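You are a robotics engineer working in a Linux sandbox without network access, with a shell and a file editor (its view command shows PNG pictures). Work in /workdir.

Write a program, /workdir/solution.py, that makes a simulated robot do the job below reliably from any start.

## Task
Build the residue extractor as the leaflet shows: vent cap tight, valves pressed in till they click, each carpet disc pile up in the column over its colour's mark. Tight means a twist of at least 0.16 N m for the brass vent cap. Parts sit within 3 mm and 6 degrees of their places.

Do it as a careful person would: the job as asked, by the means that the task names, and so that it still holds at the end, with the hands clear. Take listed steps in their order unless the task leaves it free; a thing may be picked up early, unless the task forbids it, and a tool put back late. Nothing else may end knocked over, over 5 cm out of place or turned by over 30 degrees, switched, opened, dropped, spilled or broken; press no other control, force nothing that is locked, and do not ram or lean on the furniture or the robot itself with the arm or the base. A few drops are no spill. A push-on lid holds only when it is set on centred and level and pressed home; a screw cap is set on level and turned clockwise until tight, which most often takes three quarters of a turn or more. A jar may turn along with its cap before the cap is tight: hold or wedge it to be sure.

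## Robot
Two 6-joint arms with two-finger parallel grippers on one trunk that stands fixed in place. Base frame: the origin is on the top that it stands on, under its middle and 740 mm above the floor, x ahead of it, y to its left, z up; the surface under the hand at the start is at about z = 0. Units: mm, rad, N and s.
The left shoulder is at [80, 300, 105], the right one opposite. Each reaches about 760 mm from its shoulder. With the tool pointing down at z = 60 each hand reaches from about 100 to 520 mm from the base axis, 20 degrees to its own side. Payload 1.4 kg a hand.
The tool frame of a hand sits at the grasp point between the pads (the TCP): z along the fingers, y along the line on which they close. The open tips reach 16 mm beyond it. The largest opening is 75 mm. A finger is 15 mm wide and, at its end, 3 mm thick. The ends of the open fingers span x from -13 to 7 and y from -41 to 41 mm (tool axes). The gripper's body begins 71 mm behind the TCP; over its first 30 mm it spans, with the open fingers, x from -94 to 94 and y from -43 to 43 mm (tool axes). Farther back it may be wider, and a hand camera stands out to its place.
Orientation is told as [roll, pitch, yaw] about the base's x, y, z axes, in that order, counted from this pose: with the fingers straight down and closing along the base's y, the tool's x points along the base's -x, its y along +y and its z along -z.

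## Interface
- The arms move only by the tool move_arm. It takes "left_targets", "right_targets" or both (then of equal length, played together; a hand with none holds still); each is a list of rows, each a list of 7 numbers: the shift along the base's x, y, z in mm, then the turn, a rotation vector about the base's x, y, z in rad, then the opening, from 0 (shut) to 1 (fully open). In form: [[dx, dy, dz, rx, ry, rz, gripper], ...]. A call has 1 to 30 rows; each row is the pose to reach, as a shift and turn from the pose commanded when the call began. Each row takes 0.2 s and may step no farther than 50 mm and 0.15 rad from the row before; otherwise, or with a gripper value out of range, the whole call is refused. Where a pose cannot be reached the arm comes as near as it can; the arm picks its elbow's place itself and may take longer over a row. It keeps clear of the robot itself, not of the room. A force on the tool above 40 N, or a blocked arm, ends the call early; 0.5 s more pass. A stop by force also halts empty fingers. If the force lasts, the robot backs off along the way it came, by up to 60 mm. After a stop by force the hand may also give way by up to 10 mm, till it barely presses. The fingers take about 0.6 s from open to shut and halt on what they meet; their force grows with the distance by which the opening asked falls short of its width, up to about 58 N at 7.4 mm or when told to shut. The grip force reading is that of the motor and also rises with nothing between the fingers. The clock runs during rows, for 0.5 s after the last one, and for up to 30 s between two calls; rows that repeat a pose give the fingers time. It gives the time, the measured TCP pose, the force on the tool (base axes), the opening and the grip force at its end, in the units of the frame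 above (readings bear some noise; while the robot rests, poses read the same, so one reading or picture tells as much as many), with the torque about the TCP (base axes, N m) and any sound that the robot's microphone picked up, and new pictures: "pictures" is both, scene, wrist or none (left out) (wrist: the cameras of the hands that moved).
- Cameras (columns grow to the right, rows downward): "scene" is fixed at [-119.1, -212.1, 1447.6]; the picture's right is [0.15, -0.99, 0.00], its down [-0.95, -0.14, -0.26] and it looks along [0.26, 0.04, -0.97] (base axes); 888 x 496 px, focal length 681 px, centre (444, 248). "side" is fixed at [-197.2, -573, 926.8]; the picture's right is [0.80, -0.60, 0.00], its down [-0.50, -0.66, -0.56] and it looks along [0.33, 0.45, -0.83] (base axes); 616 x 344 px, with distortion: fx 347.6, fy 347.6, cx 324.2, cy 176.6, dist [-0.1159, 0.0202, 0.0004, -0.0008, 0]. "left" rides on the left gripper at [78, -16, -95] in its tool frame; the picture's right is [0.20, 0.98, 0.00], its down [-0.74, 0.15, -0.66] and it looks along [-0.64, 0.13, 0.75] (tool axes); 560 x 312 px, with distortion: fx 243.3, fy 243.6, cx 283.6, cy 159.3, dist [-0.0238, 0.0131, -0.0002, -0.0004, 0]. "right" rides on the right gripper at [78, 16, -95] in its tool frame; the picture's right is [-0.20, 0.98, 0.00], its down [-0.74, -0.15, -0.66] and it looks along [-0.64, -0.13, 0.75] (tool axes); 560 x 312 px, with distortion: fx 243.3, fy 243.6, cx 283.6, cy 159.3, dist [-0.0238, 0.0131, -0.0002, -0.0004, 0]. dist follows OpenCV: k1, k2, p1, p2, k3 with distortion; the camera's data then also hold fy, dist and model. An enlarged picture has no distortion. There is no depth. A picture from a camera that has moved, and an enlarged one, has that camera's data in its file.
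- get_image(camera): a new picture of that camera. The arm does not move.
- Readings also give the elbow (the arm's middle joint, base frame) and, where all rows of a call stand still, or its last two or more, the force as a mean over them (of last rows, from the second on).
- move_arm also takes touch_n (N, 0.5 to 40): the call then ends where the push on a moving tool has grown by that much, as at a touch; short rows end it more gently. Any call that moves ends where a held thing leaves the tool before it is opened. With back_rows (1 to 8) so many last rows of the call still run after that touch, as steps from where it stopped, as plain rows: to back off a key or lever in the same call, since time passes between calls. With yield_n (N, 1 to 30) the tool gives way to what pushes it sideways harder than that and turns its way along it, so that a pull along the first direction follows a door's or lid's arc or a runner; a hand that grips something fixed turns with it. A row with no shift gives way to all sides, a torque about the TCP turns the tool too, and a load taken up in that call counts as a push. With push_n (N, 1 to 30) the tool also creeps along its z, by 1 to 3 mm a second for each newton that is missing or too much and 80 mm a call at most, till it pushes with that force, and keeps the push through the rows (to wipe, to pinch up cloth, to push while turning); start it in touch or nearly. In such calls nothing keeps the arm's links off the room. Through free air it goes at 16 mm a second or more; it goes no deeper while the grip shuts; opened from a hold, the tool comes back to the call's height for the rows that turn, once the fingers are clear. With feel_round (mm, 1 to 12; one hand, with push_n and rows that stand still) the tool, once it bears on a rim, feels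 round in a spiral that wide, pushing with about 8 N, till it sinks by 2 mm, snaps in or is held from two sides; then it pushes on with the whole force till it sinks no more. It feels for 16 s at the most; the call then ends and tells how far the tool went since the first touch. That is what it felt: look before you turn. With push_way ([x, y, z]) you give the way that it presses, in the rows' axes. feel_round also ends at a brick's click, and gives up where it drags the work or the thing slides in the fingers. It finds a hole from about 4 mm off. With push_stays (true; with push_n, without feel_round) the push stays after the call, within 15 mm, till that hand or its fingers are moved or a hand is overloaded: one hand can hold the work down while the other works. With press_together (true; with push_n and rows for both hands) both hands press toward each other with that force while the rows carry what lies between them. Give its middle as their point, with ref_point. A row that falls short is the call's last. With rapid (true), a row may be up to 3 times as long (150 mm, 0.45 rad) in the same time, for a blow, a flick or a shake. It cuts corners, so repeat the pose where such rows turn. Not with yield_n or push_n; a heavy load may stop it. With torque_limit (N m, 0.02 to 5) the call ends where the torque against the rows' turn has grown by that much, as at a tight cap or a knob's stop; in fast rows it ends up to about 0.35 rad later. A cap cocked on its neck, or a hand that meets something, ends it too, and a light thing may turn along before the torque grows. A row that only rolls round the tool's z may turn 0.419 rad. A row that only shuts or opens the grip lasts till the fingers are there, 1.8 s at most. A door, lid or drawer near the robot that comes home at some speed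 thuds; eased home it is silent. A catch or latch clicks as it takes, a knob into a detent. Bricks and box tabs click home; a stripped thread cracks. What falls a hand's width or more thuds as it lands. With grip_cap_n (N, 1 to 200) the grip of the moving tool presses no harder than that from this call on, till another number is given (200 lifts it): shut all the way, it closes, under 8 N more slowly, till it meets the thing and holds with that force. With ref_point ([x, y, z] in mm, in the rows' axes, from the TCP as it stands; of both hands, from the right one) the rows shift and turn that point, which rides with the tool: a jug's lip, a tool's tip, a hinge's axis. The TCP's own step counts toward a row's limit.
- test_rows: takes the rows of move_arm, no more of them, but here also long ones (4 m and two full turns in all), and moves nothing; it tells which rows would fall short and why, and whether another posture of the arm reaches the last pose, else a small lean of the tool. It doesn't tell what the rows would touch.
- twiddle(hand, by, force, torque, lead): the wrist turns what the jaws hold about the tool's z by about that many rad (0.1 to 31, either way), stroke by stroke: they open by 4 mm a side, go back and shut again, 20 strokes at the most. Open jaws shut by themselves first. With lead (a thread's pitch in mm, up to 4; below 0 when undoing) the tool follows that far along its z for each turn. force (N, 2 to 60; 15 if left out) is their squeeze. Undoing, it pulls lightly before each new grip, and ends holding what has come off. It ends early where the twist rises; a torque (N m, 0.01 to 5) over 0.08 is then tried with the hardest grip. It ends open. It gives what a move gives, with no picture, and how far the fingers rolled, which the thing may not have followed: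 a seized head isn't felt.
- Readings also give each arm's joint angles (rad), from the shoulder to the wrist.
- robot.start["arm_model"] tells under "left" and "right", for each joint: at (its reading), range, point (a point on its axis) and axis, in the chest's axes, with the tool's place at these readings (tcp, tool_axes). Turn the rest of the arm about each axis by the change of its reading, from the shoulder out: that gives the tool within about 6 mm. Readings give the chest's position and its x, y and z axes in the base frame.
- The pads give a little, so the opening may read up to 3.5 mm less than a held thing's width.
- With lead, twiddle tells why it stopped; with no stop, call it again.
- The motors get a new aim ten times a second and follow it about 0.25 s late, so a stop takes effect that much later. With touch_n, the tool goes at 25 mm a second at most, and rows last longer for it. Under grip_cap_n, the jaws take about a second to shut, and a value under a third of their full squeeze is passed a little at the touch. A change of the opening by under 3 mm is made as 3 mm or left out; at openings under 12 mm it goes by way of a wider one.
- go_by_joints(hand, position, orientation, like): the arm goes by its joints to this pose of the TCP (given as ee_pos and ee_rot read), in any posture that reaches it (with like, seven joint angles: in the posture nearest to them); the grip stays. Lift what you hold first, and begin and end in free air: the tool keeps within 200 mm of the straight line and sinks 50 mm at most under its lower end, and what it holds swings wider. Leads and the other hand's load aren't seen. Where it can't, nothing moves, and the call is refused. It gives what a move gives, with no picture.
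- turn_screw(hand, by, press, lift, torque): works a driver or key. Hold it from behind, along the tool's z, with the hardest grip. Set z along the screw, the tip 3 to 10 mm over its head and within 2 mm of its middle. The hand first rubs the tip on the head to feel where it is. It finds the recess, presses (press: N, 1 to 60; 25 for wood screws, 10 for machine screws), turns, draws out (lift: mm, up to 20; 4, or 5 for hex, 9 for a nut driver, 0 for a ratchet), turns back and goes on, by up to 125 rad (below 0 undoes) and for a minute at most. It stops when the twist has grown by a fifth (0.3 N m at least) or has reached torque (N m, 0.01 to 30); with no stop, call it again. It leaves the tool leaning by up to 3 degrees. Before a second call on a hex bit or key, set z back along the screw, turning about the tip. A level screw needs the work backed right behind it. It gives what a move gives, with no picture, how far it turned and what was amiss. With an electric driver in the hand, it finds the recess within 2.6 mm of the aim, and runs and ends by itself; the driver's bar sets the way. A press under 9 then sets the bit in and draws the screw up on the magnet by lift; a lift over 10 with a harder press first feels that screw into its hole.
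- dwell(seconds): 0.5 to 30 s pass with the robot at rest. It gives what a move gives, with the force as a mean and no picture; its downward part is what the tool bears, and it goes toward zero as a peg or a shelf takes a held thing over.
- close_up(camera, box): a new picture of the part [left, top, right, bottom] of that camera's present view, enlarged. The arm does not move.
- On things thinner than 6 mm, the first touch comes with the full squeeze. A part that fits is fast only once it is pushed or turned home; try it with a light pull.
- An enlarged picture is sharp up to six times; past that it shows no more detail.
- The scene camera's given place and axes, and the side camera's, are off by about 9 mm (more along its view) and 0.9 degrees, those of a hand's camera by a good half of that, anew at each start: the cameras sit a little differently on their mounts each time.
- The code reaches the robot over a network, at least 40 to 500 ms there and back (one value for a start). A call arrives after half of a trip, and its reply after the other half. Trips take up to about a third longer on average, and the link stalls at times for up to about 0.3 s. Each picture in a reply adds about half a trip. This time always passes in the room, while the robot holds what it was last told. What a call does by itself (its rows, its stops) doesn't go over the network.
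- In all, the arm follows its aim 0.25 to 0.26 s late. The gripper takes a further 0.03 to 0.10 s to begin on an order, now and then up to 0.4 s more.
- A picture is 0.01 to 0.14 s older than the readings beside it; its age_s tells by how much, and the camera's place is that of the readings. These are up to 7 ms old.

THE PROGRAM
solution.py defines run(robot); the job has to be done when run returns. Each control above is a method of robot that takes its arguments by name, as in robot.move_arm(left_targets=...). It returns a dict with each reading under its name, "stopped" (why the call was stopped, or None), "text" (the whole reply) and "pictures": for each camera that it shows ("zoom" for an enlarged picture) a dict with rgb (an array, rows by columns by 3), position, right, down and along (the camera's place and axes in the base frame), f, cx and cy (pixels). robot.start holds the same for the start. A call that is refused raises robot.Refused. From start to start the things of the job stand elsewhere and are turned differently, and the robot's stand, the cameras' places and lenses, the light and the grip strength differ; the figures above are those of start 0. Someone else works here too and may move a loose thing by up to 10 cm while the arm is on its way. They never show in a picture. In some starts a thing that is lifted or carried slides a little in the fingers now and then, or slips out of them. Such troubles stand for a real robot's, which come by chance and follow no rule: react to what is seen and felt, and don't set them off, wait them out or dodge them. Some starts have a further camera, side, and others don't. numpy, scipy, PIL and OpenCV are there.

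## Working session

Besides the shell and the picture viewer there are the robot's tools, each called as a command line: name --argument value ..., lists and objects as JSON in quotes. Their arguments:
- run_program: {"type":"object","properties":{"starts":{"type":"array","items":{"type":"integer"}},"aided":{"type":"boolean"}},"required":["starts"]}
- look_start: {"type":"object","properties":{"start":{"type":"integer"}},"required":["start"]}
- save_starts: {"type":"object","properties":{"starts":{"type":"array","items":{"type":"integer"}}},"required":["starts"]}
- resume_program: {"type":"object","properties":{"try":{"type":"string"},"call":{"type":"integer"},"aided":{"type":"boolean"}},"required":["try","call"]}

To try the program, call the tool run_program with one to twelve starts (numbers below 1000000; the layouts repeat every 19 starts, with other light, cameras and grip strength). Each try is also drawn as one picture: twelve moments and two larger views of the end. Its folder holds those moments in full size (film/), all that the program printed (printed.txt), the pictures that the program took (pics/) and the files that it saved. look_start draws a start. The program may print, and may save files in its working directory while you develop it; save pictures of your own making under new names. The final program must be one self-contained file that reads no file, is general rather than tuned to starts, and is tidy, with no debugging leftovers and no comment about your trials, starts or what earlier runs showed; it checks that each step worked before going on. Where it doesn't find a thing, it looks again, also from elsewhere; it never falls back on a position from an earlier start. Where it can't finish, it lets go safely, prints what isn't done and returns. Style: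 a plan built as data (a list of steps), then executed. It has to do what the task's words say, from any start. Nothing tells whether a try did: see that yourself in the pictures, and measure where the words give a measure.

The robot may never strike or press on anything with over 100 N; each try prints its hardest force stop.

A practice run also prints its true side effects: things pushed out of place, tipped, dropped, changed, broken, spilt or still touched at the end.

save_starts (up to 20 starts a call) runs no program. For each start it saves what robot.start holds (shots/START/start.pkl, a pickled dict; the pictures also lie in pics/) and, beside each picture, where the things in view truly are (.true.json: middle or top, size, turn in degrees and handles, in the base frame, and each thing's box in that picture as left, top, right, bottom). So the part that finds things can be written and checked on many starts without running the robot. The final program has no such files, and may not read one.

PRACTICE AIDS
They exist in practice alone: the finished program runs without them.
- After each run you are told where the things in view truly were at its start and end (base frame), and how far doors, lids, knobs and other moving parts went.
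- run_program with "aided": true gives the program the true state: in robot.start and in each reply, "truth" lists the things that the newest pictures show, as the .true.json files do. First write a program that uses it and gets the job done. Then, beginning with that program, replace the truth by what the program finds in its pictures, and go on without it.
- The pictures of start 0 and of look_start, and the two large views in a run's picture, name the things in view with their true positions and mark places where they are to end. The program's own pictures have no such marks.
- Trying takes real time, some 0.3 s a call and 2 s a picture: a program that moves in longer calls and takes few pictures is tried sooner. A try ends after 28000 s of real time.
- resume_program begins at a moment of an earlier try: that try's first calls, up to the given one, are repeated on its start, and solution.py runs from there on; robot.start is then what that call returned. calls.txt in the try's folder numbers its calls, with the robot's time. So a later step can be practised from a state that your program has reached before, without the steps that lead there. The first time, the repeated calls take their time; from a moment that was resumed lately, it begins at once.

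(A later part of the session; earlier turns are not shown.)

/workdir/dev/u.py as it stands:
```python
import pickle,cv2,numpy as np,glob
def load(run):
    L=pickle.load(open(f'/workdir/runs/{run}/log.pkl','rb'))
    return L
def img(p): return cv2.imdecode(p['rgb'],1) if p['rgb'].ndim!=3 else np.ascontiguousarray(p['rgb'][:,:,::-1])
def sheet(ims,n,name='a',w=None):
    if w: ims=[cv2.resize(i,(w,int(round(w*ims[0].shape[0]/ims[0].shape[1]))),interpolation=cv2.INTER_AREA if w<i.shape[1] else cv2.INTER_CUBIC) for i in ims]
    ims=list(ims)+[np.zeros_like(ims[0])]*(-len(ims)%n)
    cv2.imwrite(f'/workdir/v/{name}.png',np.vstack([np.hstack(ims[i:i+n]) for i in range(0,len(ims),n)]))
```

```bash
cd /workdir/dev; cat sh.py | head -30; cat t151.py; cat d1.py | head -60; ls ../runs/034_start325/pics | awk -F_ '$1>1320 && $1<1340'; sed -n 1180,1212p ../runs/034_start332/out.txt | cut -c1-160;  sed -n 1245,1278p ../runs/034_start333/out.txt | cut -c1-160
```

```text
import sys,glob,cv2,os
from u import sheet
ims=[]
for a in sys.argv[2:]:
    if 'start' in a: run=glob.glob('/workdir/runs/'+a+'*')[0]; continue
    n=int(a)
    while n>0 and not os.path.exists(f'{run}/dbg/{n:04d}.jpg'): n-=1
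    im=cv2.resize(cv2.imread(f'{run}/dbg/{n:04d}.jpg'),(640,357)); cv2.putText(im,str(n),(590,350),0,.5,(0,0,255),1); ims.append(im)
sheet(ims,int(sys.argv[1]))
from d1 import *
import sys
for a in sys.argv[1:]:
    if 'start' in a: run=a; continue
    c,v=snap(run,int(a)); ds=[t for t in c.all_of('disc') if t.parent]
    t=next((t for t in ds if t.held),None) or min(ds,key=lambda t:norm(v.project(t.centre)[0]-v.size/2))
    col=min(c.all_of('column'),key=lambda k:norm(k.centre-t.centre)); c.observe(v,col); z=t.pose[:3,2]; r=c.observe(v,t)
    print(run,a,v.name,'held' if t.held else 'cup',round(r,2),'turned',round(math.degrees(angle_between(z,t.pose[:3,2]))),carry(inverse(col.pose),t.pose[:3,3]))
import pickle,cv2,numpy as np,glob,time,json,os,traceback,functools
import S
from S import *
from u import sheet
cv2.setNumThreads(1)
np.set_printoptions(suppress=True,linewidth=200,precision=2)
TAP=None
def fmt(x):
    if isinstance(x,(float,np.floating)): return f'{x:.2f}'
    if isinstance(x,S.Thing): return f'{x.kind}@{x.centre.round().astype(int).tolist()}'.replace(' ','')
    if isinstance(x,S.Hand): return x.name
    if isinstance(x,np.ndarray): return str(x.round(2)) if x.size<=7 else (f'T{x[:3,3].round(1)}z{x[:3,2].round(2)}' if x.shape==(4,4) else f'<{x.shape}>')
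    if isinstance(x,(list,tuple)): return '['+' '.join(map(fmt,x[:8]))+']'
    if isinstance(x,(str,int,bool,type(None),np.bool_,np.integer)): return str(x)
    return '<'+type(x).__name__+'>'
def say(*a):
    s=' '.join(map(fmt,a))
    if TAP: print(f'[{TAP.n} {TAP.t:.0f}s]',s,file=TAP.out)
    else: print(s)
S.say=say
def draw(v,items,scale=1,im=None):
    if im is None: im=cv2.resize(np.ascontiguousarray(v.image[:,:,::-1]),None,fx=scale,fy=scale,interpolation=cv2.INTER_CUBIC)
    for it in items:
        sh,T=it[:2]; col=it[2] if len(it)>2 else (0,0,255); bl=it[3] if len(it)>3 else NOTHING
        for p in Trace(v,sh,T,bl,4/scale**.5,2000).pixels: cv2.circle(im,tuple(np.round(((p+.5)*scale-.5)*16).astype(int)),7,col,-1,cv2.LINE_AA,4)
    return im
def label(im,s,y=16,col=(0,255,255)):
    cv2.putText(im,s,(4,y),0,.5,(0,0,0),3); cv2.putText(im,s,(4,y),0,.5,col,1); return im
def truthpose(t):
    n=t['name'].split()[-1]; c=np.array(t['centre']); R=turn(2,np.radians(t['yaw']))
    if n=='valve' or t['tilt']: R=R@turn(1,np.radians(t['tilt']))
    return n,frame(c)@R@frame([0,0,-t['size'][2]/2])
def truth_of(layout): return json.load(open(f'/workdir/shots/{layout%19}/pics/000_scene.true.json'))['things']
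class Tap:
    def __init__(s,robot):
        global TAP; TAP=s; s.r=robot; s.start=robot.start; s.Refused=robot.Refused; s.n=0; s.k=0; s.t=0; s.log=[]; s.truth=robot.start.get('truth')
        for d in ('dbg','snap'): os.makedirs(d,exist_ok=True)
        s.out=open('out.txt','w',buffering=1); s.t0=time.time()
    def __getattr__(s,m):
        def f(**k):
            r=getattr(s.r,m)(**k); s.n+=1; s.t=r.get('time_s',s.t); s.last=r; s.log.append((m,k,{a:b for a,b in r.items() if a!='pictures'}))
            if r.get('truth'): s.truth=r['truth']
            ex=[l for l in r['text'].split('\n') if not l.startswith(('left','right','time_s','chest','head pan','stops so far'))] if m not in('close_up','get_image','test_rows') else []
            if r['stopped'] or ex: say('  !',m,r['stopped'],ex)
            return r
        return f
    def dump(s): say('cpu',time.process_time(),'wall',time.time()-s.t0); pickle.dump(s.log,open('log.pkl','wb'))
S.View.__getstate__=lambda s:{k:v for k,v in s.__dict__.items() if k not in('image','smooth','levels','dbg','flattened')}
S.Cell.__getstate__=lambda s:{k:v for k,v in s.__dict__.items() if k!='robot'}
_pic=S.Cell.picture
def picture(self,name,box=None):
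    v=_pic(self,name,box)
    if TAP:
        if not hasattr(TAP,'keep'): cv2.imwrite(f'dbg/{TAP.n:04d}.jpg',v.image[:,:,::-1])
        TAP.k+=1; pickle.dump((self,name,TAP.k),open(f'snap/{TAP.n:04d}.pkl','wb')); v.n=TAP.n; v.name=name
    return v
S.Cell.picture=picture
def rundir(run): return glob.glob(f'/workdir/runs/{run}*')[0]
def snap(run,n):
    d=rundir(run); c,name,k=pickle.load(open(f'{d}/snap/{n:04d}.pkl','rb')); f=sorted((f for f in glob.glob(f'{d}/pics/*.png') if '/000_' not in f),key=lambda f:int(f.split('/')[-1].split('_')[0]))[k-1]
1324_right.json
1324_right.png
1325_left.json
1325_left.png
1326_zoom.json
1326_zoom.png
1327_zoom.json
1327_zoom.png
1330_zoom.json
1330_zoom.png
1331_zoom.json
1331_zoom.png
1333_zoom.json
1333_zoom.png
1334_zoom.json
1334_zoom.png
1338_zoom.json
1338_zoom.png
1339_zoom.json
1339_zoom.png
[1093 1573s]       fit right disc m 0.53/0.44 n 45 sur 0 5.6px [-0.1 -0.  -0.3 -0.   0.2 -0. ]
[1093 1573s]       fit left column m 0.66/0.68 n 324 sur 3 4.2px [ 0.3  1.1  0.5 -0.   0.1  0.1]
[1093 1573s]       NOFIT left disc m 0.35/0.43 n 31 sur 0 4.3px [-0.3 -0.2  0.1  0.2 -0.2  0. ]
[1093 1573s]     placing disc aside 1.31 lean 1.94 depth 3.73 seen [disc column]
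[1093 1573s]   enter right [right left] <Seat> -> True
[1097 1577s]       fit right column m 0.58/0.61 n 376 sur 5 4.6px [-0.1 -0.  -0.1  0.5 -0.6  0. ]
[1097 1577s]       fit right disc m 0.61/0.57 n 45 sur 0 5.1px [-0.2 -0.2  0.  -0.2  0.9 -0. ]
[1097 1577s]       fit left column m 0.56/0.61 n 364 sur 11 4.2px [ 0.1 -1.  -0.5 -0.8  0.4 -0. ]
[1097 1577s]   MISTAKEN disc@[291,-45,198]
[1097 1577s]       fit left disc m 0.42/0.53 WIDE n 64 sur 1 4.3px [-0.4  2.9 -1.2  1.   1.8 -0.1]
[1097 1577s]     placing disc aside 0.27 lean 27.92 depth 4.92 seen [disc column]
[1097 1577s]   visit [290.98 -45.09 197.3 ] [[-84.34 -60.91  66.79] [-83.86 -60.04  98.02] [ 46.43 292.45 130.16]] <function>
[1102 1592s]   face right <(5, 3)> <function> -> True
[1102 1592s]   inspect right
[1103 1592s]       group 2 m 0.62 n 220 sur 2 [-2.5  0.2  1.1  0.1  0.2  0.2]
[1103 1592s]       fit right plate m 0.58/0.60 n 188 sur 1 0.5px [-1.3  0.4  0.   0.   0.1  0.1]
[1103 1592s]       fit right foot m 0.80/0.83 n 31 sur 2 0.5px [-1.5  0.3  0.9  0.1  0.   0.1]
[1104 1592s]       fit right column m 0.64/0.73 n 266 sur 9 4.5px [-0.3 -0.9  0.1  0.8  0.2 -0.1]
[1104 1592s]       fit right disc m 0.29/0.29 n 48 sur 1 4.6px [-0.2 -0.  -1.2 -3.1 -0.5  0.1]
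[1104 1592s]     placing disc aside 1.47 lean 25.29 depth 6.49 seen [disc column]
[1104 1592s]   visit [291.73 -45.92 195.8 ] [[-83.86 -60.04  98.02] [ 46.43 292.45 130.16] [-116.34 -199.8   112.85]] <function>
[1106 1598s]   face right <(5, 3)> <function> -> True
[1106 1598s]   inspect right
[1107 1598s]       fit right lid m 0.67/0.68 n 271 sur 2 1.0px [-0.5  0.6  1.5  0.2 -0.1  0.1]
[1107 1598s]       fit right leaflet m 0.67/0.75 n 199 sur 1 0.5px [-0.1 -0.3 -0.4  0.1  0.1 -0.1]
[1108 1598s]       fit right column m 0.64/0.69 n 362 sur 11 4.4px [ 0.7  0.2 -0.5  0.3 -0.8 -0. ]
[1108 1598s]       fit right disc m 0.51/0.43 n 38 sur 3 4.5px [ 0.2  0.3 -0.8 -7.6  2.9  0.2]
[1108 1598s]     placing disc aside 2.01 lean 28.71 depth 7.50 seen [disc column]
[1108 1598s]   verify <Seat> disc@[292,-46,195] [right left] -> False
[1108 1598s]   TROUBLE the disc does not sit right
[1108 1598s] ===== put the blue disc into its column cpu 159.18
[1108 1598s]   recover 0
[1109 1600s]   back_off left
[1642 1791s]       fit right column m 0.81/0.78 n 171 sur 2 5.6px [-0.6 -0.5 -0.2  0.4  0.  -0.1]
[1642 1791s]       fit right disc m 0.73/0.71 n 83 sur 1 5.3px [ 0.  -0.  -0.4 -1.   0.4  0. ]
[1642 1791s]       fit left valve m 0.56/0.78 WIDE n 32 sur 11 4.4px [  2.8 -11.    7.2   0.    0.8  -0. ]
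[1642 1791s]       fit left column m 0.20/0.66 WIDE n 381 sur 11 5.0px [ -2.2   7.2 -11.    1.3   0.4  -0.1]
[1642 1791s]       fit left disc m 0.57/0.38 n 79 sur 10 5.6px [-0.1  1.  -6.1  0.2  1.   0.1]
[1642 1791s]     placing disc aside 0.85 lean 1.66 depth 1.41 seen [column valve disc]
[1642 1791s]   enter right [right left] <Seat> -> True
[1646 1795s]       fit right column m 0.74/0.73 n 274 sur 2 5.5px [ 1.   0.1  1.6  0.3  0.2 -0.1]
[1646 1795s]       fit right disc m 0.71/0.77 n 37 sur 0 5.2px [ 0.2 -0.3 -0.1 -0.  -0.5  0. ]
[1646 1795s]       NOFIT left valve m 0.52/0.85 n 168 sur 12 4.1px [0.2 2.5 0.2 2.8 0.5 0.3]
[1646 1795s]       fit left column m 0.76/0.76 n 396 sur 1 4.6px [ 0.1 -0.6 -0.9  0.1 -0.2 -0. ]
[1646 1795s]   MISTAKEN disc@[283,-149,197]
[1646 1795s]       fit left disc m 0.52/0.62 WIDE n 52 sur 1 5.1px [ 0.   2.2 -1.6 -2.8 -0.4 -0. ]
[1646 1795s]     placing disc aside 0.06 lean 23.36 depth 5.35 seen [column disc]
[1646 1795s]   visit [ 283.31 -148.31  195.98] [[-33.01 164.54 187.86] [-110.47  -79.94   12.04] [-33.59 164.49 193.64]] <function>
[1650 1806s]   face right <(5, 3)> <function> -> True
[1650 1806s]   inspect right
[1651 1806s]       fit right lid m 0.66/0.71 n 252 sur 6 1.0px [ 0.5  1.3 -1.  -0.1  0.2  0.3]
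[1651 1806s]       fit right leaflet m 0.60/0.68 n 209 sur 6 0.5px [ 0.6 -1.1 -2.9 -0.2  0.3 -0.1]
[1652 1806s]       fit right column m 0.65/0.69 n 332 sur 13 4.4px [ 1.6 -0.1 -0.8  1.  -0.9 -0. ]
[1652 1806s]       fit right disc m 0.41/0.31 n 43 sur 1 4.5px [-0.3  0.5 -2.   0.2  0.3  0. ]
[1652 1806s]     placing disc aside 0.43 lean 23.32 depth 7.30 seen [column disc]
[1652 1806s]   visit [ 282.97 -148.2   194.  ] [[-110.47  -79.94   12.04] [-33.59 164.49 193.64] [-215.42  -78.77  111.93]] <function>
[1654 1814s]   face right <(5, 3)> <function> -> True
[1654 1814s]   inspect right
[1655 1814s]       fit right plate m 0.43/0.50 WIDE n 146 sur 3 0.5px [ 0.8 -4.7 -6.3 -1.4  0.7 -1.1]
[1656 1814s]       fit right valve m 0.55/0.56 n 121 sur 2 3.6px [-0.3  0.5  0.8 -1.2  0.   0.2]
[1656 1814s]       fit right column m 0.55/0.68 n 220 sur 24 3.7px [ 1.1  0.5 -0.2  1.8  0.8 -0.5]
[1656 1814s]       fit right disc m 0.47/0.35 n 23 sur 3 3.8px [ 0.5 -0.1 -3.5 -0.8 -1.4 -0. ]
[1656 1814s]     placing disc aside 1.46 lean 22.43 depth 10.76 seen [column valve disc]
[1656 1814s]   verify <Seat> disc@[284,-148,191] [right left] -> False
[1656 1814s]   TROUBLE the disc does not sit right
[1656 1814s] ===== put the blue disc into its column cpu 186.72
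[1656 1814s]   recover 0
```

```bash
cd /workdir; cat src/p10_scout.py src/p12_work.py
```

```text
# ----------------------------------------------------------- finding the things

STOCK = {"base": 1, "leaflet": 1, "rack": 1, "lid": 1, "plate": 1, "strip": 1,
         "cap": 1, "valve": 4, "column": 4, "disc": 4, "vial": 4}
FLATS = ("plate", "strip", "foot")
SURE_MERIT = 0.48


def around(point):
    """Points over a place, which a camera has to see to look at it."""
    return point + np.array([(0, 0, 25), (14, 0, 10), (-14, 0, 10), (0, 14, 10), (0, -14, 10)])


@dataclass
class Sighting:
    """A resting pose with its sigmas, and the fit that began there (seen: in the camera's frame)."""
    merit: float
    kind: str
    start: np.ndarray
    sigmas: list
    camera: Node
    seen: np.ndarray
    fit: Fit

    @property
    def pose(self):
        return self.camera.pose @ self.seen


class Scout:
    """Searches the table, first with the fixed cameras and then with those of the hands."""

    def __init__(self, cell):
        self.cell, self.leads, self.lost, self.looks = cell, [], [], np.zeros(len(SPOTS))
        self.unsettled = True

    def missing(self, small=None):
        return [kind for kind, count in STOCK.items()
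                if sum(not thing.suspect for thing in self.cell.all_of(kind)) < count
                and small in (None, kind in RESTING_TILTS)]

    def is_taken(self, shape, pose, but=()):
        """Whether a shape at this pose would stand inside something else, but for some kinds of things."""
        balls = carry_balls(pose, shape.balls)
        balls[:, :3] = (balls[:, :3] + carry(pose, shape.middle)) / 2
        others = [thing.solids for thing in self.cell.things if thing.kind not in but]
        return Solids.join([STAND] + others).clearance(balls) < -1.5

    def footing(self, kind, pose, eye):
        """A resting pose, raised onto any flat thing that lies under it, and its sigmas.
        A large part that was lost may have come down on a small one."""
        shape = SHAPES[kind]
        if kind not in RESTING_TILTS:
            fallen = kind in HOLDS and any(thing.kind == kind for thing in self.lost)
            return pose, [5, 5, 4, 0.08, 0.08, 0.05] if fallen else [5, 5, 0.15, 0.002, 0.002, 0.05]
        centre = carry(pose, shape.middle)
        flats = Solids.join([thing.solids for thing in self.cell.all_of(*FLATS)])
        rise = (eye - centre) * SLAB / (eye - centre)[2]
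        if flats.clearance(np.array([[*(centre + rise)[:2], SLAB - 4, 0]])) < 1.5:
            pose = shifted(pose, rise)
        if flats.clearance(np.array([[*centre[:2], 1.0, 0]])) < (14 if abs(pose[2, 2]) > 0.9 else shape.radius):
            return pose, [4, 4, 3.5, 0.22, 0.22, 0.15]
        return pose, [4, 4, 0.25, 0.015, 0.015, 0.1]

    def sightings(self, view, kinds, spots):
        """What shows of these kinds of things near the spots."""
        blockers, found = self.cell.blockers(view, slack=10.0), []
        pixels, depths = view.project(spots + UP * 15)
        spots = spots[view.inside(pixels, -10) & (depths > 50) & (depths < view.focal / 0.3)]
        clear = spots[~blockers.hide(spots + UP * 24, view.eye)]
        for kind in kinds if len(clear) else ():
            shape, tried = SHAPES[kind], []
            near = busy_spots(view, clear, kind) if kind in RESTING_TILTS else spots
            for pose in likely_poses(view, kind, near) if len(near) else ():
                pose, sigmas = self.footing(kind, pose, view.eye)
                if (len(tried) >= 12 or any(np.abs(carry(pose - past, np.eye(3) * 20)).max() < 4 for past in tried)
                        or self.is_taken(shape, pose) or not has_its_colours(view, shape, pose, blockers)
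                        or kind in RESTING_TILTS and is_off_the_table(view, shape, pose, blockers)):
                    continue
                tried.append(pose)
                prior = np.diag(np.square(np.add(sigmas, [0, 0, 0.04 * shape.radius, 0.01, 0.01, 0])))
                fit = fit_shape(view, shape, pose, prior, blockers, 1 if kind in RESTING_TILTS else 3)
                whole = Trace(view, shape, fit.pose, NOTHING, cropped=False)
                merit = fit.merit * min(1.0, 0.3 + fit.count / max(len(whole), 40))
                if merit > 0.33 and has_its_colours(view, shape, fit.pose, blockers):
                    seen = inverse(view.camera.pose) @ fit.pose
                    found.append(Sighting(merit, kind, pose, sigmas, view.camera, seen, fit))
        return found

    def adopt(self, sightings, least=SURE_MERIT):
        """Takes the best sightings for what is missing, and keeps the weaker ones as leads."""
        cell, adopted = self.cell, []
        for sighting in sorted(sightings, key=lambda s: (s.kind in ("strip", "vial"), -s.merit)):
            kind, shape = sighting.kind, SHAPES[sighting.kind]
            if self.is_taken(shape, sighting.pose, FLATS) or self.is_taken(shape, sighting.start):
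                continue
            if sighting.merit < least or kind not in self.missing():
                self.leads.append((sighting.merit, kind, carry(sighting.pose, shape.middle)))
                continue
            sigmas = [30, 30, *sighting.sigmas[2:]]
            thing = next((thing for thing in self.lost if thing.kind == kind), None)
            if thing:
                self.lost.remove(thing)
                thing.put(sighting.start, sigmas)
            else:
                thing = Thing(cell.filter, kind, sighting.start, sigmas)
            fit = replace(sighting.fit, twist=twist_between(thing.pose, sighting.pose, thing.centre))
            cell.filter.absorb(thing, sighting.camera, shape, fit)
            thing.sights = [sighting.camera.pose[:3, 3] - thing.centre]
            cell.things.append(thing)
            adopted.append(thing)
            if len(cell.all_of(kind)) > STOCK[kind]:
                cell.things.remove(next(other for other in cell.all_of(kind) if other.suspect))
        return adopted

    def forget(self, thing):
        """Gives up where a thing was thought to be; the search for it begins there."""
        self.cell.things.remove(thing)
        self.lost.append(thing)
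        thing.misses, thing.visits, thing.pile, self.unsettled = 0, 0, None, True
        self.looks[norm(SPOTS[:, :2] - thing.centre[:2], axis=1) < 130] = 0

    def doubt(self, point, reach):
        """Marks the loose things around a mishap for another look."""
        self.unsettled = True
        for thing in self.cell.all_of(*HOLDS):
            if not thing.parent and norm(thing.points[:, :2] - point[:2], axis=1).min() < reach:
                thing.sights, thing.visits = thing.sights[-1:], 0

    def overview(self, view):
        """Looks for the large things in a view, and for how far the bare table goes; it ends behind the leaflet."""
        cell = self.cell
        cell.take_bearings(view)
        self.adopt(self.sightings(view, self.missing(small=False), SPOTS), 0.42)
        if np.trace(cell.filter.relation(cell.things[0], view.camera, view.eye)[1][3:, 3:]) < 0.025 ** 2:
            spots = bare_table(view, cell.blockers(view, slack=15.0))
            for leaflet in cell.all_of("leaflet"):
                spots = spots[carry(inverse(leaflet.pose), spots)[:, 0] < 175]
            cell.room.widen(spots)

    def sweep(self, name, wanted=True):
        """Searches the wanted spots that a camera has in sight, tile by tile."""
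        cell, view = self.cell, self.cell.picture(name)
        self.overview(view)
        kinds, found = self.missing(small=True), []
        pixels, depths = view.project(SPOTS + UP * 20)
        todo = np.flatnonzero(wanted & view.inside(pixels, 8) & (depths > 60) & (depths < view.focal / 0.3))
        todo = todo[~cell.blockers(view, slack=20.0).hide(SPOTS[todo] + UP * 24, view.eye)]
        while kinds and len(todo):
            first = todo[np.argmin(pixels[todo] @ [0.3, 1])]
            scale = view.focal / depths[first]
            tile = view.size / np.clip(1.5 / scale, 1, 5)
            margin = min(36 * scale, tile[1] / 4)
            band = todo[np.abs(pixels[todo, 1] - pixels[first, 1] - tile[1] / 2 + margin) <= tile[1] / 2 - margin + 1]
            corner = np.array([max(pixels[band, 0].min(), pixels[first, 0] - tile[0] + 2 * margin), pixels[first, 1]])
            corner = np.clip(corner - margin, 0, view.size - tile)
            inner = (np.clip(np.abs(pixels[todo] - corner - tile / 2) - tile / 2 + margin - 1, 0, None) == 0)
            inner |= np.abs(pixels[todo] - view.size / 2) > view.size / 2 - margin
            done = (inner & (np.abs(pixels[todo] - corner - tile / 2) < tile / 2)).all(1) | (todo == first)
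            found += self.sightings(cell.picture(name, np.r_[corner, corner + tile]), kinds, SPOTS[todo[done]])
            self.looks[todo[done]] += 1
            todo = todo[~done]
        self.adopt(found)

    def confirm(self, name, thing, least=0.42):
        """Checks a thing in an enlarged picture; if it isn't there, searches the place afresh."""
        cell = self.cell
        view = cell.zoom(name, thing.points, 14)
        seen = cell.observe(view, thing, least if thing.kind in HOLDS else 0.0)
        if seen and (not thing.small or has_its_colours(view, thing.shape, thing.pose, cell.blockers(view, [thing]))):
            self.note_pile(view, thing)
            cell.room.widen([thing.centre], 35 if thing.small else 0)
            return
        if thing.small and cell.share_in_sight(view, thing) < 0.55:
            return
        thing.misses += 1
        if thing.kind in HOLDS or thing.misses > 1:
            self.forget(thing)
            if thing.small:
                self.examine(name, thing.centre)
            else:
                self.overview(cell.picture(name))

    def examine(self, name, point, reach=35.0):
        """Takes a close look at one place for any small part that is missing."""
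        view = self.cell.zoom(name, np.array([point * [1, 1, 0], point * [1, 1, 0] + UP * 50]), reach)
        spots = SPOTS[norm(SPOTS[:, :2] - point[:2], axis=1) < reach]
        for thing in self.adopt(self.sightings(view, self.missing(small=True), spots), 0.42):
            self.note_pile(view, thing)
        self.leads = [lead for lead in self.leads if norm(lead[2][:2] - point[:2]) > 25]

    def note_pile(self, view, thing):
        if thing.kind == "disc":
            top, flank, _ = patch_colours(view, thing.shape, thing.pose, self.cell.blockers(view, [thing]))
            thing.pile = next((pile for pile in (top, thing.pile, flank) if pile is not None), None)

    def inspect(self, hand):
        """Checks whatever is still in doubt and lies in good sight of a hand's camera."""
        cell, view = self.cell, self.cell.picture(hand.name)
        cell.find_fingers(hand, view)
        if not cell.take_bearings(view):
            return
        for thing in sorted(cell.things, key=lambda thing: norm(thing.centre - view.eye)):
            sight = view.eye - thing.centre
            news = all(angle_between(sight, past) > 0.3 or norm(past) > 560 for past in thing.sights)
            if (news and not thing.confirmed and thing.kind != "foot" and norm(sight) < min(520, 1.8 * sight[2])
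                    and cell.share_in_sight(view, thing) > 0.85):
                self.confirm(hand.name, thing)

    def recheck(self, hand, thing):
        """Looks whether a part that a hand hovers over, and its neighbours, are still in place."""
        cell, view, place = self.cell, self.cell.picture(hand.name), thing.centre
        seen = cell.take_bearings(view)
        self.confirm(hand.name, thing, SURE_MERIT)
        for other in cell.all_of(*HOLDS):
            if (other not in (thing, *seen) and not other.parent and norm(other.centre - place) < 170
                    and cell.share_in_sight(view, other) > 0.9 and not cell.observe(view, other)):
                self.confirm(hand.name, other)
        if thing not in cell.things:
            self.sweep(hand.name, norm(SPOTS - place, axis=1) < 130)

    def read_marks(self):
        """The names of the colours that are marked on the base, station by station."""
        cell, sights = self.cell, []
        for _ in range(4):
            base = cell.all_of("base")[0]
            marks = carry(base.pose, [(x, -53, DECK) for x in STATIONS])
            hand = self.visit(marks.mean(0), sights)
            view = cell.zoom(hand.name if hand else "scene", marks, 30)
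            cell.observe(view, base)
            colours = patch_colours(view, base.shape, base.pose, cell.blockers(view, [base]))[:4]
            names = name_piles(colours)
            if sum(colour is not None and tint_of(colour) == name for colour, name in zip(colours, names)) >= 3:
                return names
            sights.append(view.eye - marks.mean(0))
        raise Trouble("the colour marks could not be read")

    def visit(self, point, sights=(), liking=from_above):
        """Brings the nearer hand that can see a point from a new side to it, and returns that hand."""
        def preference(joints, ways):
            return liking(joints, ways) + sum(3.0 * (ways @ unit(sight) > 0.92) for sight in sights)

        for hand in sorted(self.cell.hands, key=lambda hand: norm(arm_root(hand.side) - point)):
            self.cell.park(self.cell.other(hand))
            if self.cell.face(hand, around(point), preference):
                self.inspect(hand)
                return hand
        return None

    def survey(self):
        """Finds all the things, and calibrates the arms and cameras by looking at them."""
        cell = self.cell
        for name in cell.fixed:
            self.overview(cell.lenses[name])
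        for swivels in ((0.9, 1.3), (-0.3, -0.25)):
            if self.missing():
                for hand, swivel in zip(cell.hands, swivels):
                    cell.park(hand, swivel)
                self.sweep("scene", self.looks == 0)
        for hand, swivel in itertools.product(cell.hands, (0, -0.7, 0.3)):
            if {"base", "leaflet"} & set(self.missing()):
                cell.park(cell.other(hand))
                cell.travel(hand, np.array([hand.side * swivel, -0.55, 1.75, 1.45, 0, 0]), ceiling=PARTS_HEIGHT)
                self.overview(cell.picture(hand.name))
        if "base" in self.missing():
            raise Trouble("the extractor's base was not found")
        middle = cell.all_of("base")[0].centre
        for hand in cell.hands:
            cell.park(cell.other(hand))
            for roll in (0.0, -0.9, 0.9):
                if cell.face(hand, around(middle),
                             lambda joints, ways: from_above(joints, ways) + np.abs(joints[:, 5] - roll)):
                    self.inspect(hand)
            cell.find_fingers(hand, cell.zoom(hand.name, carry(hand.pose, [[0, 45, 15], [0, -45, 15], [0, 0, -20]])))
        self.complete()

    def wanted(self):
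        return set(self.missing()) & {"base", *HOLDS}

    def complete(self, rounds=20):
        """Goes on looking till every part is found and confirmed: by turns at leads and at unsearched places."""
        cell, visits = self.cell, []
        if self.lost and self.wanted():
            for hand in cell.hands:
                cell.park(hand)
            self.sweep("scene")
        for count in range(rounds):
            wanted, unsure = self.wanted(), [thing for thing in cell.all_of(*HOLDS) if not thing.confirmed]
            places = [(thing.centre, thing.sights) for thing in unsure]
            places += [(point, []) for _, kind, point in sorted(self.leads, key=lambda lead: -lead[0])
                       if kind in wanted][:1 - count % 2]
            places += [(thing.centre, []) for thing in self.lost if thing.kind in wanted]
            places = [place for place in places if sum(norm(place[0] - past) < 30 for past, _ in visits) < 2]
            if not places and not wanted:
                break
            point, sights = places[0] if places else (self.least_searched(), [])
            self.looks[norm(SPOTS - point, axis=1) < 100] += 0.5
            hand = self.visit(point, sights + [sight for past, sight in visits if norm(past - point) < 30])
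            visits.append((point, hand.camera.pose[:3, 3] - point if hand else UP))
            for thing in unsure:
                thing.visits += norm(thing.centre - point) < 15
            if hand:
                self.search_around(hand, point)
            self.leads = [lead for lead in self.leads if norm(lead[2] - point) > 30]
        else:
            for thing in cell.things:
                thing.visits = -math.inf if thing.suspect else thing.visits
        self.unsettled = False

    def search_around(self, hand, point):
        """Searches what a hand's camera sees of the table around a point, a lead there first."""
        for _, kind, lead in self.leads:
            if kind in self.missing(small=True) and norm(lead - point) < 60:
                self.examine(hand.name, lead)
                break
        if self.wanted():
            self.sweep(hand.name, norm(SPOTS - point, axis=1) < 260)

    def least_searched(self):
        """The place among the known things around which the least has been searched."""
        known = np.array([thing.centre for thing in self.cell.all_of("base", *HOLDS) + self.lost])
        apart = norm(SPOTS[:, None, :2] - known[:, :2], axis=2).min(1)
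        free = Solids.join([STAND] + [thing.solids for thing in self.cell.all_of("base", "leaflet")])
        worth = 0.15 ** self.looks * np.exp(-(apart / 170) ** 2) * (free.heights(SPOTS + UP * 5).max(0).min(0) > 5)
        near = norm(SPOTS[::3, None] - SPOTS, axis=2) < 70
        return SPOTS[::3][np.argmax(worth[::3] * (near @ worth))] + UP * 15
# ------------------------------------------------------------ handling the parts

SQUEEZES = {"rack": 45, "lid": 50, "valve": 55, "disc": 10}
SLIDE = [2.0, 0.1, 2.0, 0.005, 0.06, 0.005]


class Porter:
    """Picks parts up and sets them down, and gets the hands out of trouble."""

    def __init__(self, scout):
        self.scout, self.cell, self.source = scout, scout.cell, None

    def look(self, names, things, points, margin=12.0):
        """Fits things in enlarged pictures of some points, and returns those that were seen."""
        views = [self.cell.zoom(name, points, margin) for name in names]
        return {thing for view in views for thing in things if self.cell.observe(view, thing)}

    def reach(self, hand, thing, grip, stance):
        """Brings the open fingers down around a part, and returns its pose as the grip takes it."""
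        cell, grip = self.cell, replace(grip, pose=inverse(stance.part) @ stance.tool)
        cell.park(cell.other(hand))
        cell.travel(hand, solve_joints(hand.side, stance.above), stance.opening)
        if thing.parent:
            cell.take_bearings(cell.picture(hand.name))
            self.look([hand.name], [thing.parent, thing], thing.points, 25)
        else:
            self.scout.recheck(hand, thing)
        part = turned_like(thing.kind, thing.pose, stance.part)
        change = twist_between(stance.part, part, thing.centre)
        stance = replace(stance, tool=part @ grip.pose)
        if thing not in cell.things or norm(change[:3]) > 20 or norm(change[3:]) > 0.3:
            raise Trouble(f"the {thing.kind} is no longer where it was")
        if crowding(Space(cell, hand, [thing]), stance, 0.0) == math.inf:
            raise Trouble(f"there is no room for the fingers at the {thing.kind}")
        short = 8.0 if thing.parent and thing.kind == "disc" else np.clip(7 - stance.over_table, 0, 4)
        hand.glide(hand.line(stance.above, shifted(stance.tool, UP * short)))
        return self.centre_on(hand, thing, grip, part)

    def centre_on(self, hand, thing, grip, part):
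        """Steers the fingers, which are around a part already, to their exact place on it."""
        def miss():
            place = hand.pose[:3, 3]
            return place, twist_between(hand.pose, turned_like(thing.kind, thing.pose, part) @ grip.pose, place)

        scales = np.diag([1.2, 1.2, 1.0, 25, 25, 25])
        for _ in range(3):
            points = thing.points if thing.small else carry(hand.pose, [(0, 45, 25), (0, -45, 25), (0, 0, -10)])
            if thing not in self.look([hand.name], [thing], points):
                self.look([hand.name], [thing], points, 40)
            shift = miss()[1][:3]
            if norm(shift) > 20 or abs(shift @ hand.pose[:3, 1]) > (hand.opening - grip.width) / 2 + 3:
                raise Trouble(f"the fingers have missed the {thing.kind}")
            hand.steer(miss, scales)
            if np.abs(scales @ miss()[1]).max() < (1.3 if thing.kind == "disc" else 3) and norm(shift) < 7:
                break
        return turned_like(thing.kind, thing.pose, part)

    def pinch(self, hand, thing, grip, squeeze):
        hand.set_fingers(0, squeeze)
        if not -5 < hand.opening - grip.width < 3:
            raise Trouble(f"the fingers did not close on the {thing.kind} as they should")

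    def pick(self, trip):
        hand, thing, grip = trip.hand, trip.thing, trip.grip
        part = self.reach(hand, thing, grip, trip.take)
        self.pinch(hand, thing, grip, SQUEEZES.get(thing.kind, 20))
        local, self.source = inverse(hand.pose) @ part, None if thing.parent else part
        hold, across = carry(local, grip.point), local[:3, :3] @ grip.pose[:3, 1]
        centring = np.r_[0, -hold[1], 0, rotation_vector(swing(across, [0, 1, 0]))]
        thing.put(hand.pose @ nudged(local, centring, hold), IN_FINGERS, hand.wrist)
        hand.load, hand.load_width = thing, grip.width
        hand.glide(hand.line(shifted(hand.pose, UP * trip.take.rise)), hold=1)

    def bring(self, hand, stance):
        """Carries the load to above a stance, and allows for its having slid on the way."""
        self.cell.travel(hand, solve_joints(hand.side, stance.above))
        if hand.opening < hand.load_width - 6:
            raise Trouble(f"the {hand.load.kind} has slipped out of the fingers")
        self.cell.filter.loosen(hand.load.slot, SLIDE)

    def move_load(self, hand, goal, **options):
        """Moves the load in a straight line to a pose."""
        tool = turned_like(hand.load.kind, goal, hand.load.pose) @ inverse(hand.load.local)
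        hand.glide(hand.line(tool, step=6.0), **options)

    def let_go(self, hand, stance):
        hand.set_fingers(stance.opening)
        hand.load, hand.load_width = None, 0.0

    def withdraw(self, hand, rise):
        """Raises the hand straight up, though no farther than the arm reaches."""
        while rise > 16 and joint_room(solve_joints(hand.side, shifted(hand.pose, UP * rise))) < -0.1:
            rise -= 4
        hand.glide(hand.line(shifted(hand.pose, UP * rise)), hold=2)

    def set_down(self, hand, stance):
        cell, thing = self.cell, hand.load
        self.bring(hand, stance)
        cell.take_bearings(cell.picture(hand.name))
        self.look([hand.name], [thing], thing.points)
        self.move_load(hand, shifted(stance.part, -UP), free=False)
        self.let_go(hand, stance)
        thing.put(*settled(thing))
        self.withdraw(hand, stance.rise)
        self.scout.confirm(hand.name, thing, SURE_MERIT)

    def set_aside(self, hand):
        """Puts the load back or on a free place, held as it is; failing that, lets go just over one."""
        cell, thing = self.cell, hand.load
        cell.park(cell.other(hand))
        grip, space = Grip(inverse(thing.local), hand.load_width), Space(cell, hand)
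        places = [(poses, prices) for _, poses, prices in shelves(cell, thing.kind)]
        if self.source is not None:
            places.append((equivalents(thing.kind, self.source), 0.3))
        depth = max(FINGER_TIP, (hand.load_balls[:, 2] + hand.load_balls[:, 3]).max())
        hanging = [turn(2, yaw) @ frame(UP * depth, FINGERS_DOWN) @ thing.local for yaw in np.arange(0, 6.2, 0.524)]
        anyhow = [(shifted(np.array(hanging), spot), 0.0) for spot in free_spots(cell, thing.kind)]
        for options, height in ((places, 0), (places, 8), (places, 20), (anyhow, 3), (anyhow, 30)):
            berths = [Berth(space, [grip], shifted(poses, UP * height), prices, gaps=(6.0, 3.0))
                      for poses, prices in options]
            stances = [berth.stance(0) for berth in sorted(berths, key=lambda berth: berth.costs[0])[:20]]
            for stance in sorted((each for each in stances if each.cost < math.inf), key=lambda each: each.cost)[:6]:
                stance = stance.raised(space, hand.load_balls)
                if space.route(hand.joints, solve_joints(hand.side, stance.above), grip.width, hand.load_balls)[1]:
                    with hand.trying(stance.tool):
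                        return self.set_down(hand, stance)
        raise Trouble(f"there is no place to put the {thing.kind} down")

    def back_off(self, hand):
        """Raises a hand till it and its load are clear of everything."""
        rise = Space(self.cell, hand).headroom(hand.pose, hand.opening, hand.load_balls)
        if rise:
            hand.glide(hand.line(shifted(hand.pose, UP * rise)), free=False)

    def write_off(self, hand):
        """Notes that the load is gone, most likely to somewhere under the hand."""
        thing, hand.load, hand.load_width = hand.load, None, 0.0
        thing.put(*settled(thing))
        self.scout.forget(thing)
        self.scout.doubt(thing.centre, 80)

    def recover(self, failures=0):
        """Leaves both hands empty and parked. The more often that has failed, the less choosy it is."""
        for hand in self.cell.hands:
            hand.take_aim()
            hand.wrist.loosen()
            if hand.pose[2, 3] < PARTS_HEIGHT:
                self.scout.doubt(hand.pose[:3, 3], 40)
            if hand.load:
                hand.set_fingers(0 if failures < 4 else hand.load_width + 12)
            if hand.load and (hand.grip or hand.opening < max(hand.load_width - 6, 2)):
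                self.write_off(hand)
            if not hand.load and hand.grip == 0:
                hand.set_fingers(hand.opening + 12)
            if failures == 2:
                hand.glide(spaced(hand.joints, hand.joints - np.eye(6)[1] * 0.15, 0.03), free=False)
            self.back_off(hand)
        for hand in self.cell.hands:
            if hand.load:
                self.set_aside(hand)
        for hand in self.cell.hands * 2:
            with suppress(Trouble):
                self.cell.park(hand)


def settled(thing):
    """The pose in which a part would come to rest on the table under it, and its sigmas."""
    pose, place = thing.pose, thing.centre * [1, 1, 0]
    tilt = min(RESTING_TILTS.get(thing.kind, (0,)),
               key=lambda tilt: abs(tilt - math.degrees(angle_between(pose[:3, 2], UP))))
    x, y, _ = pose[:3, 2 if tilt % 180 else 0]
    return shifted(resting(thing.kind, tilt, math.atan2(y, x)), place), ON_TABLE
```

```bash
cd /workdir/dev; python sh.py 2 034_start325 1326 1330 1336 034_start332 1097 1104 1108 034_start333 1646 1652
```

```text
(no output)
```

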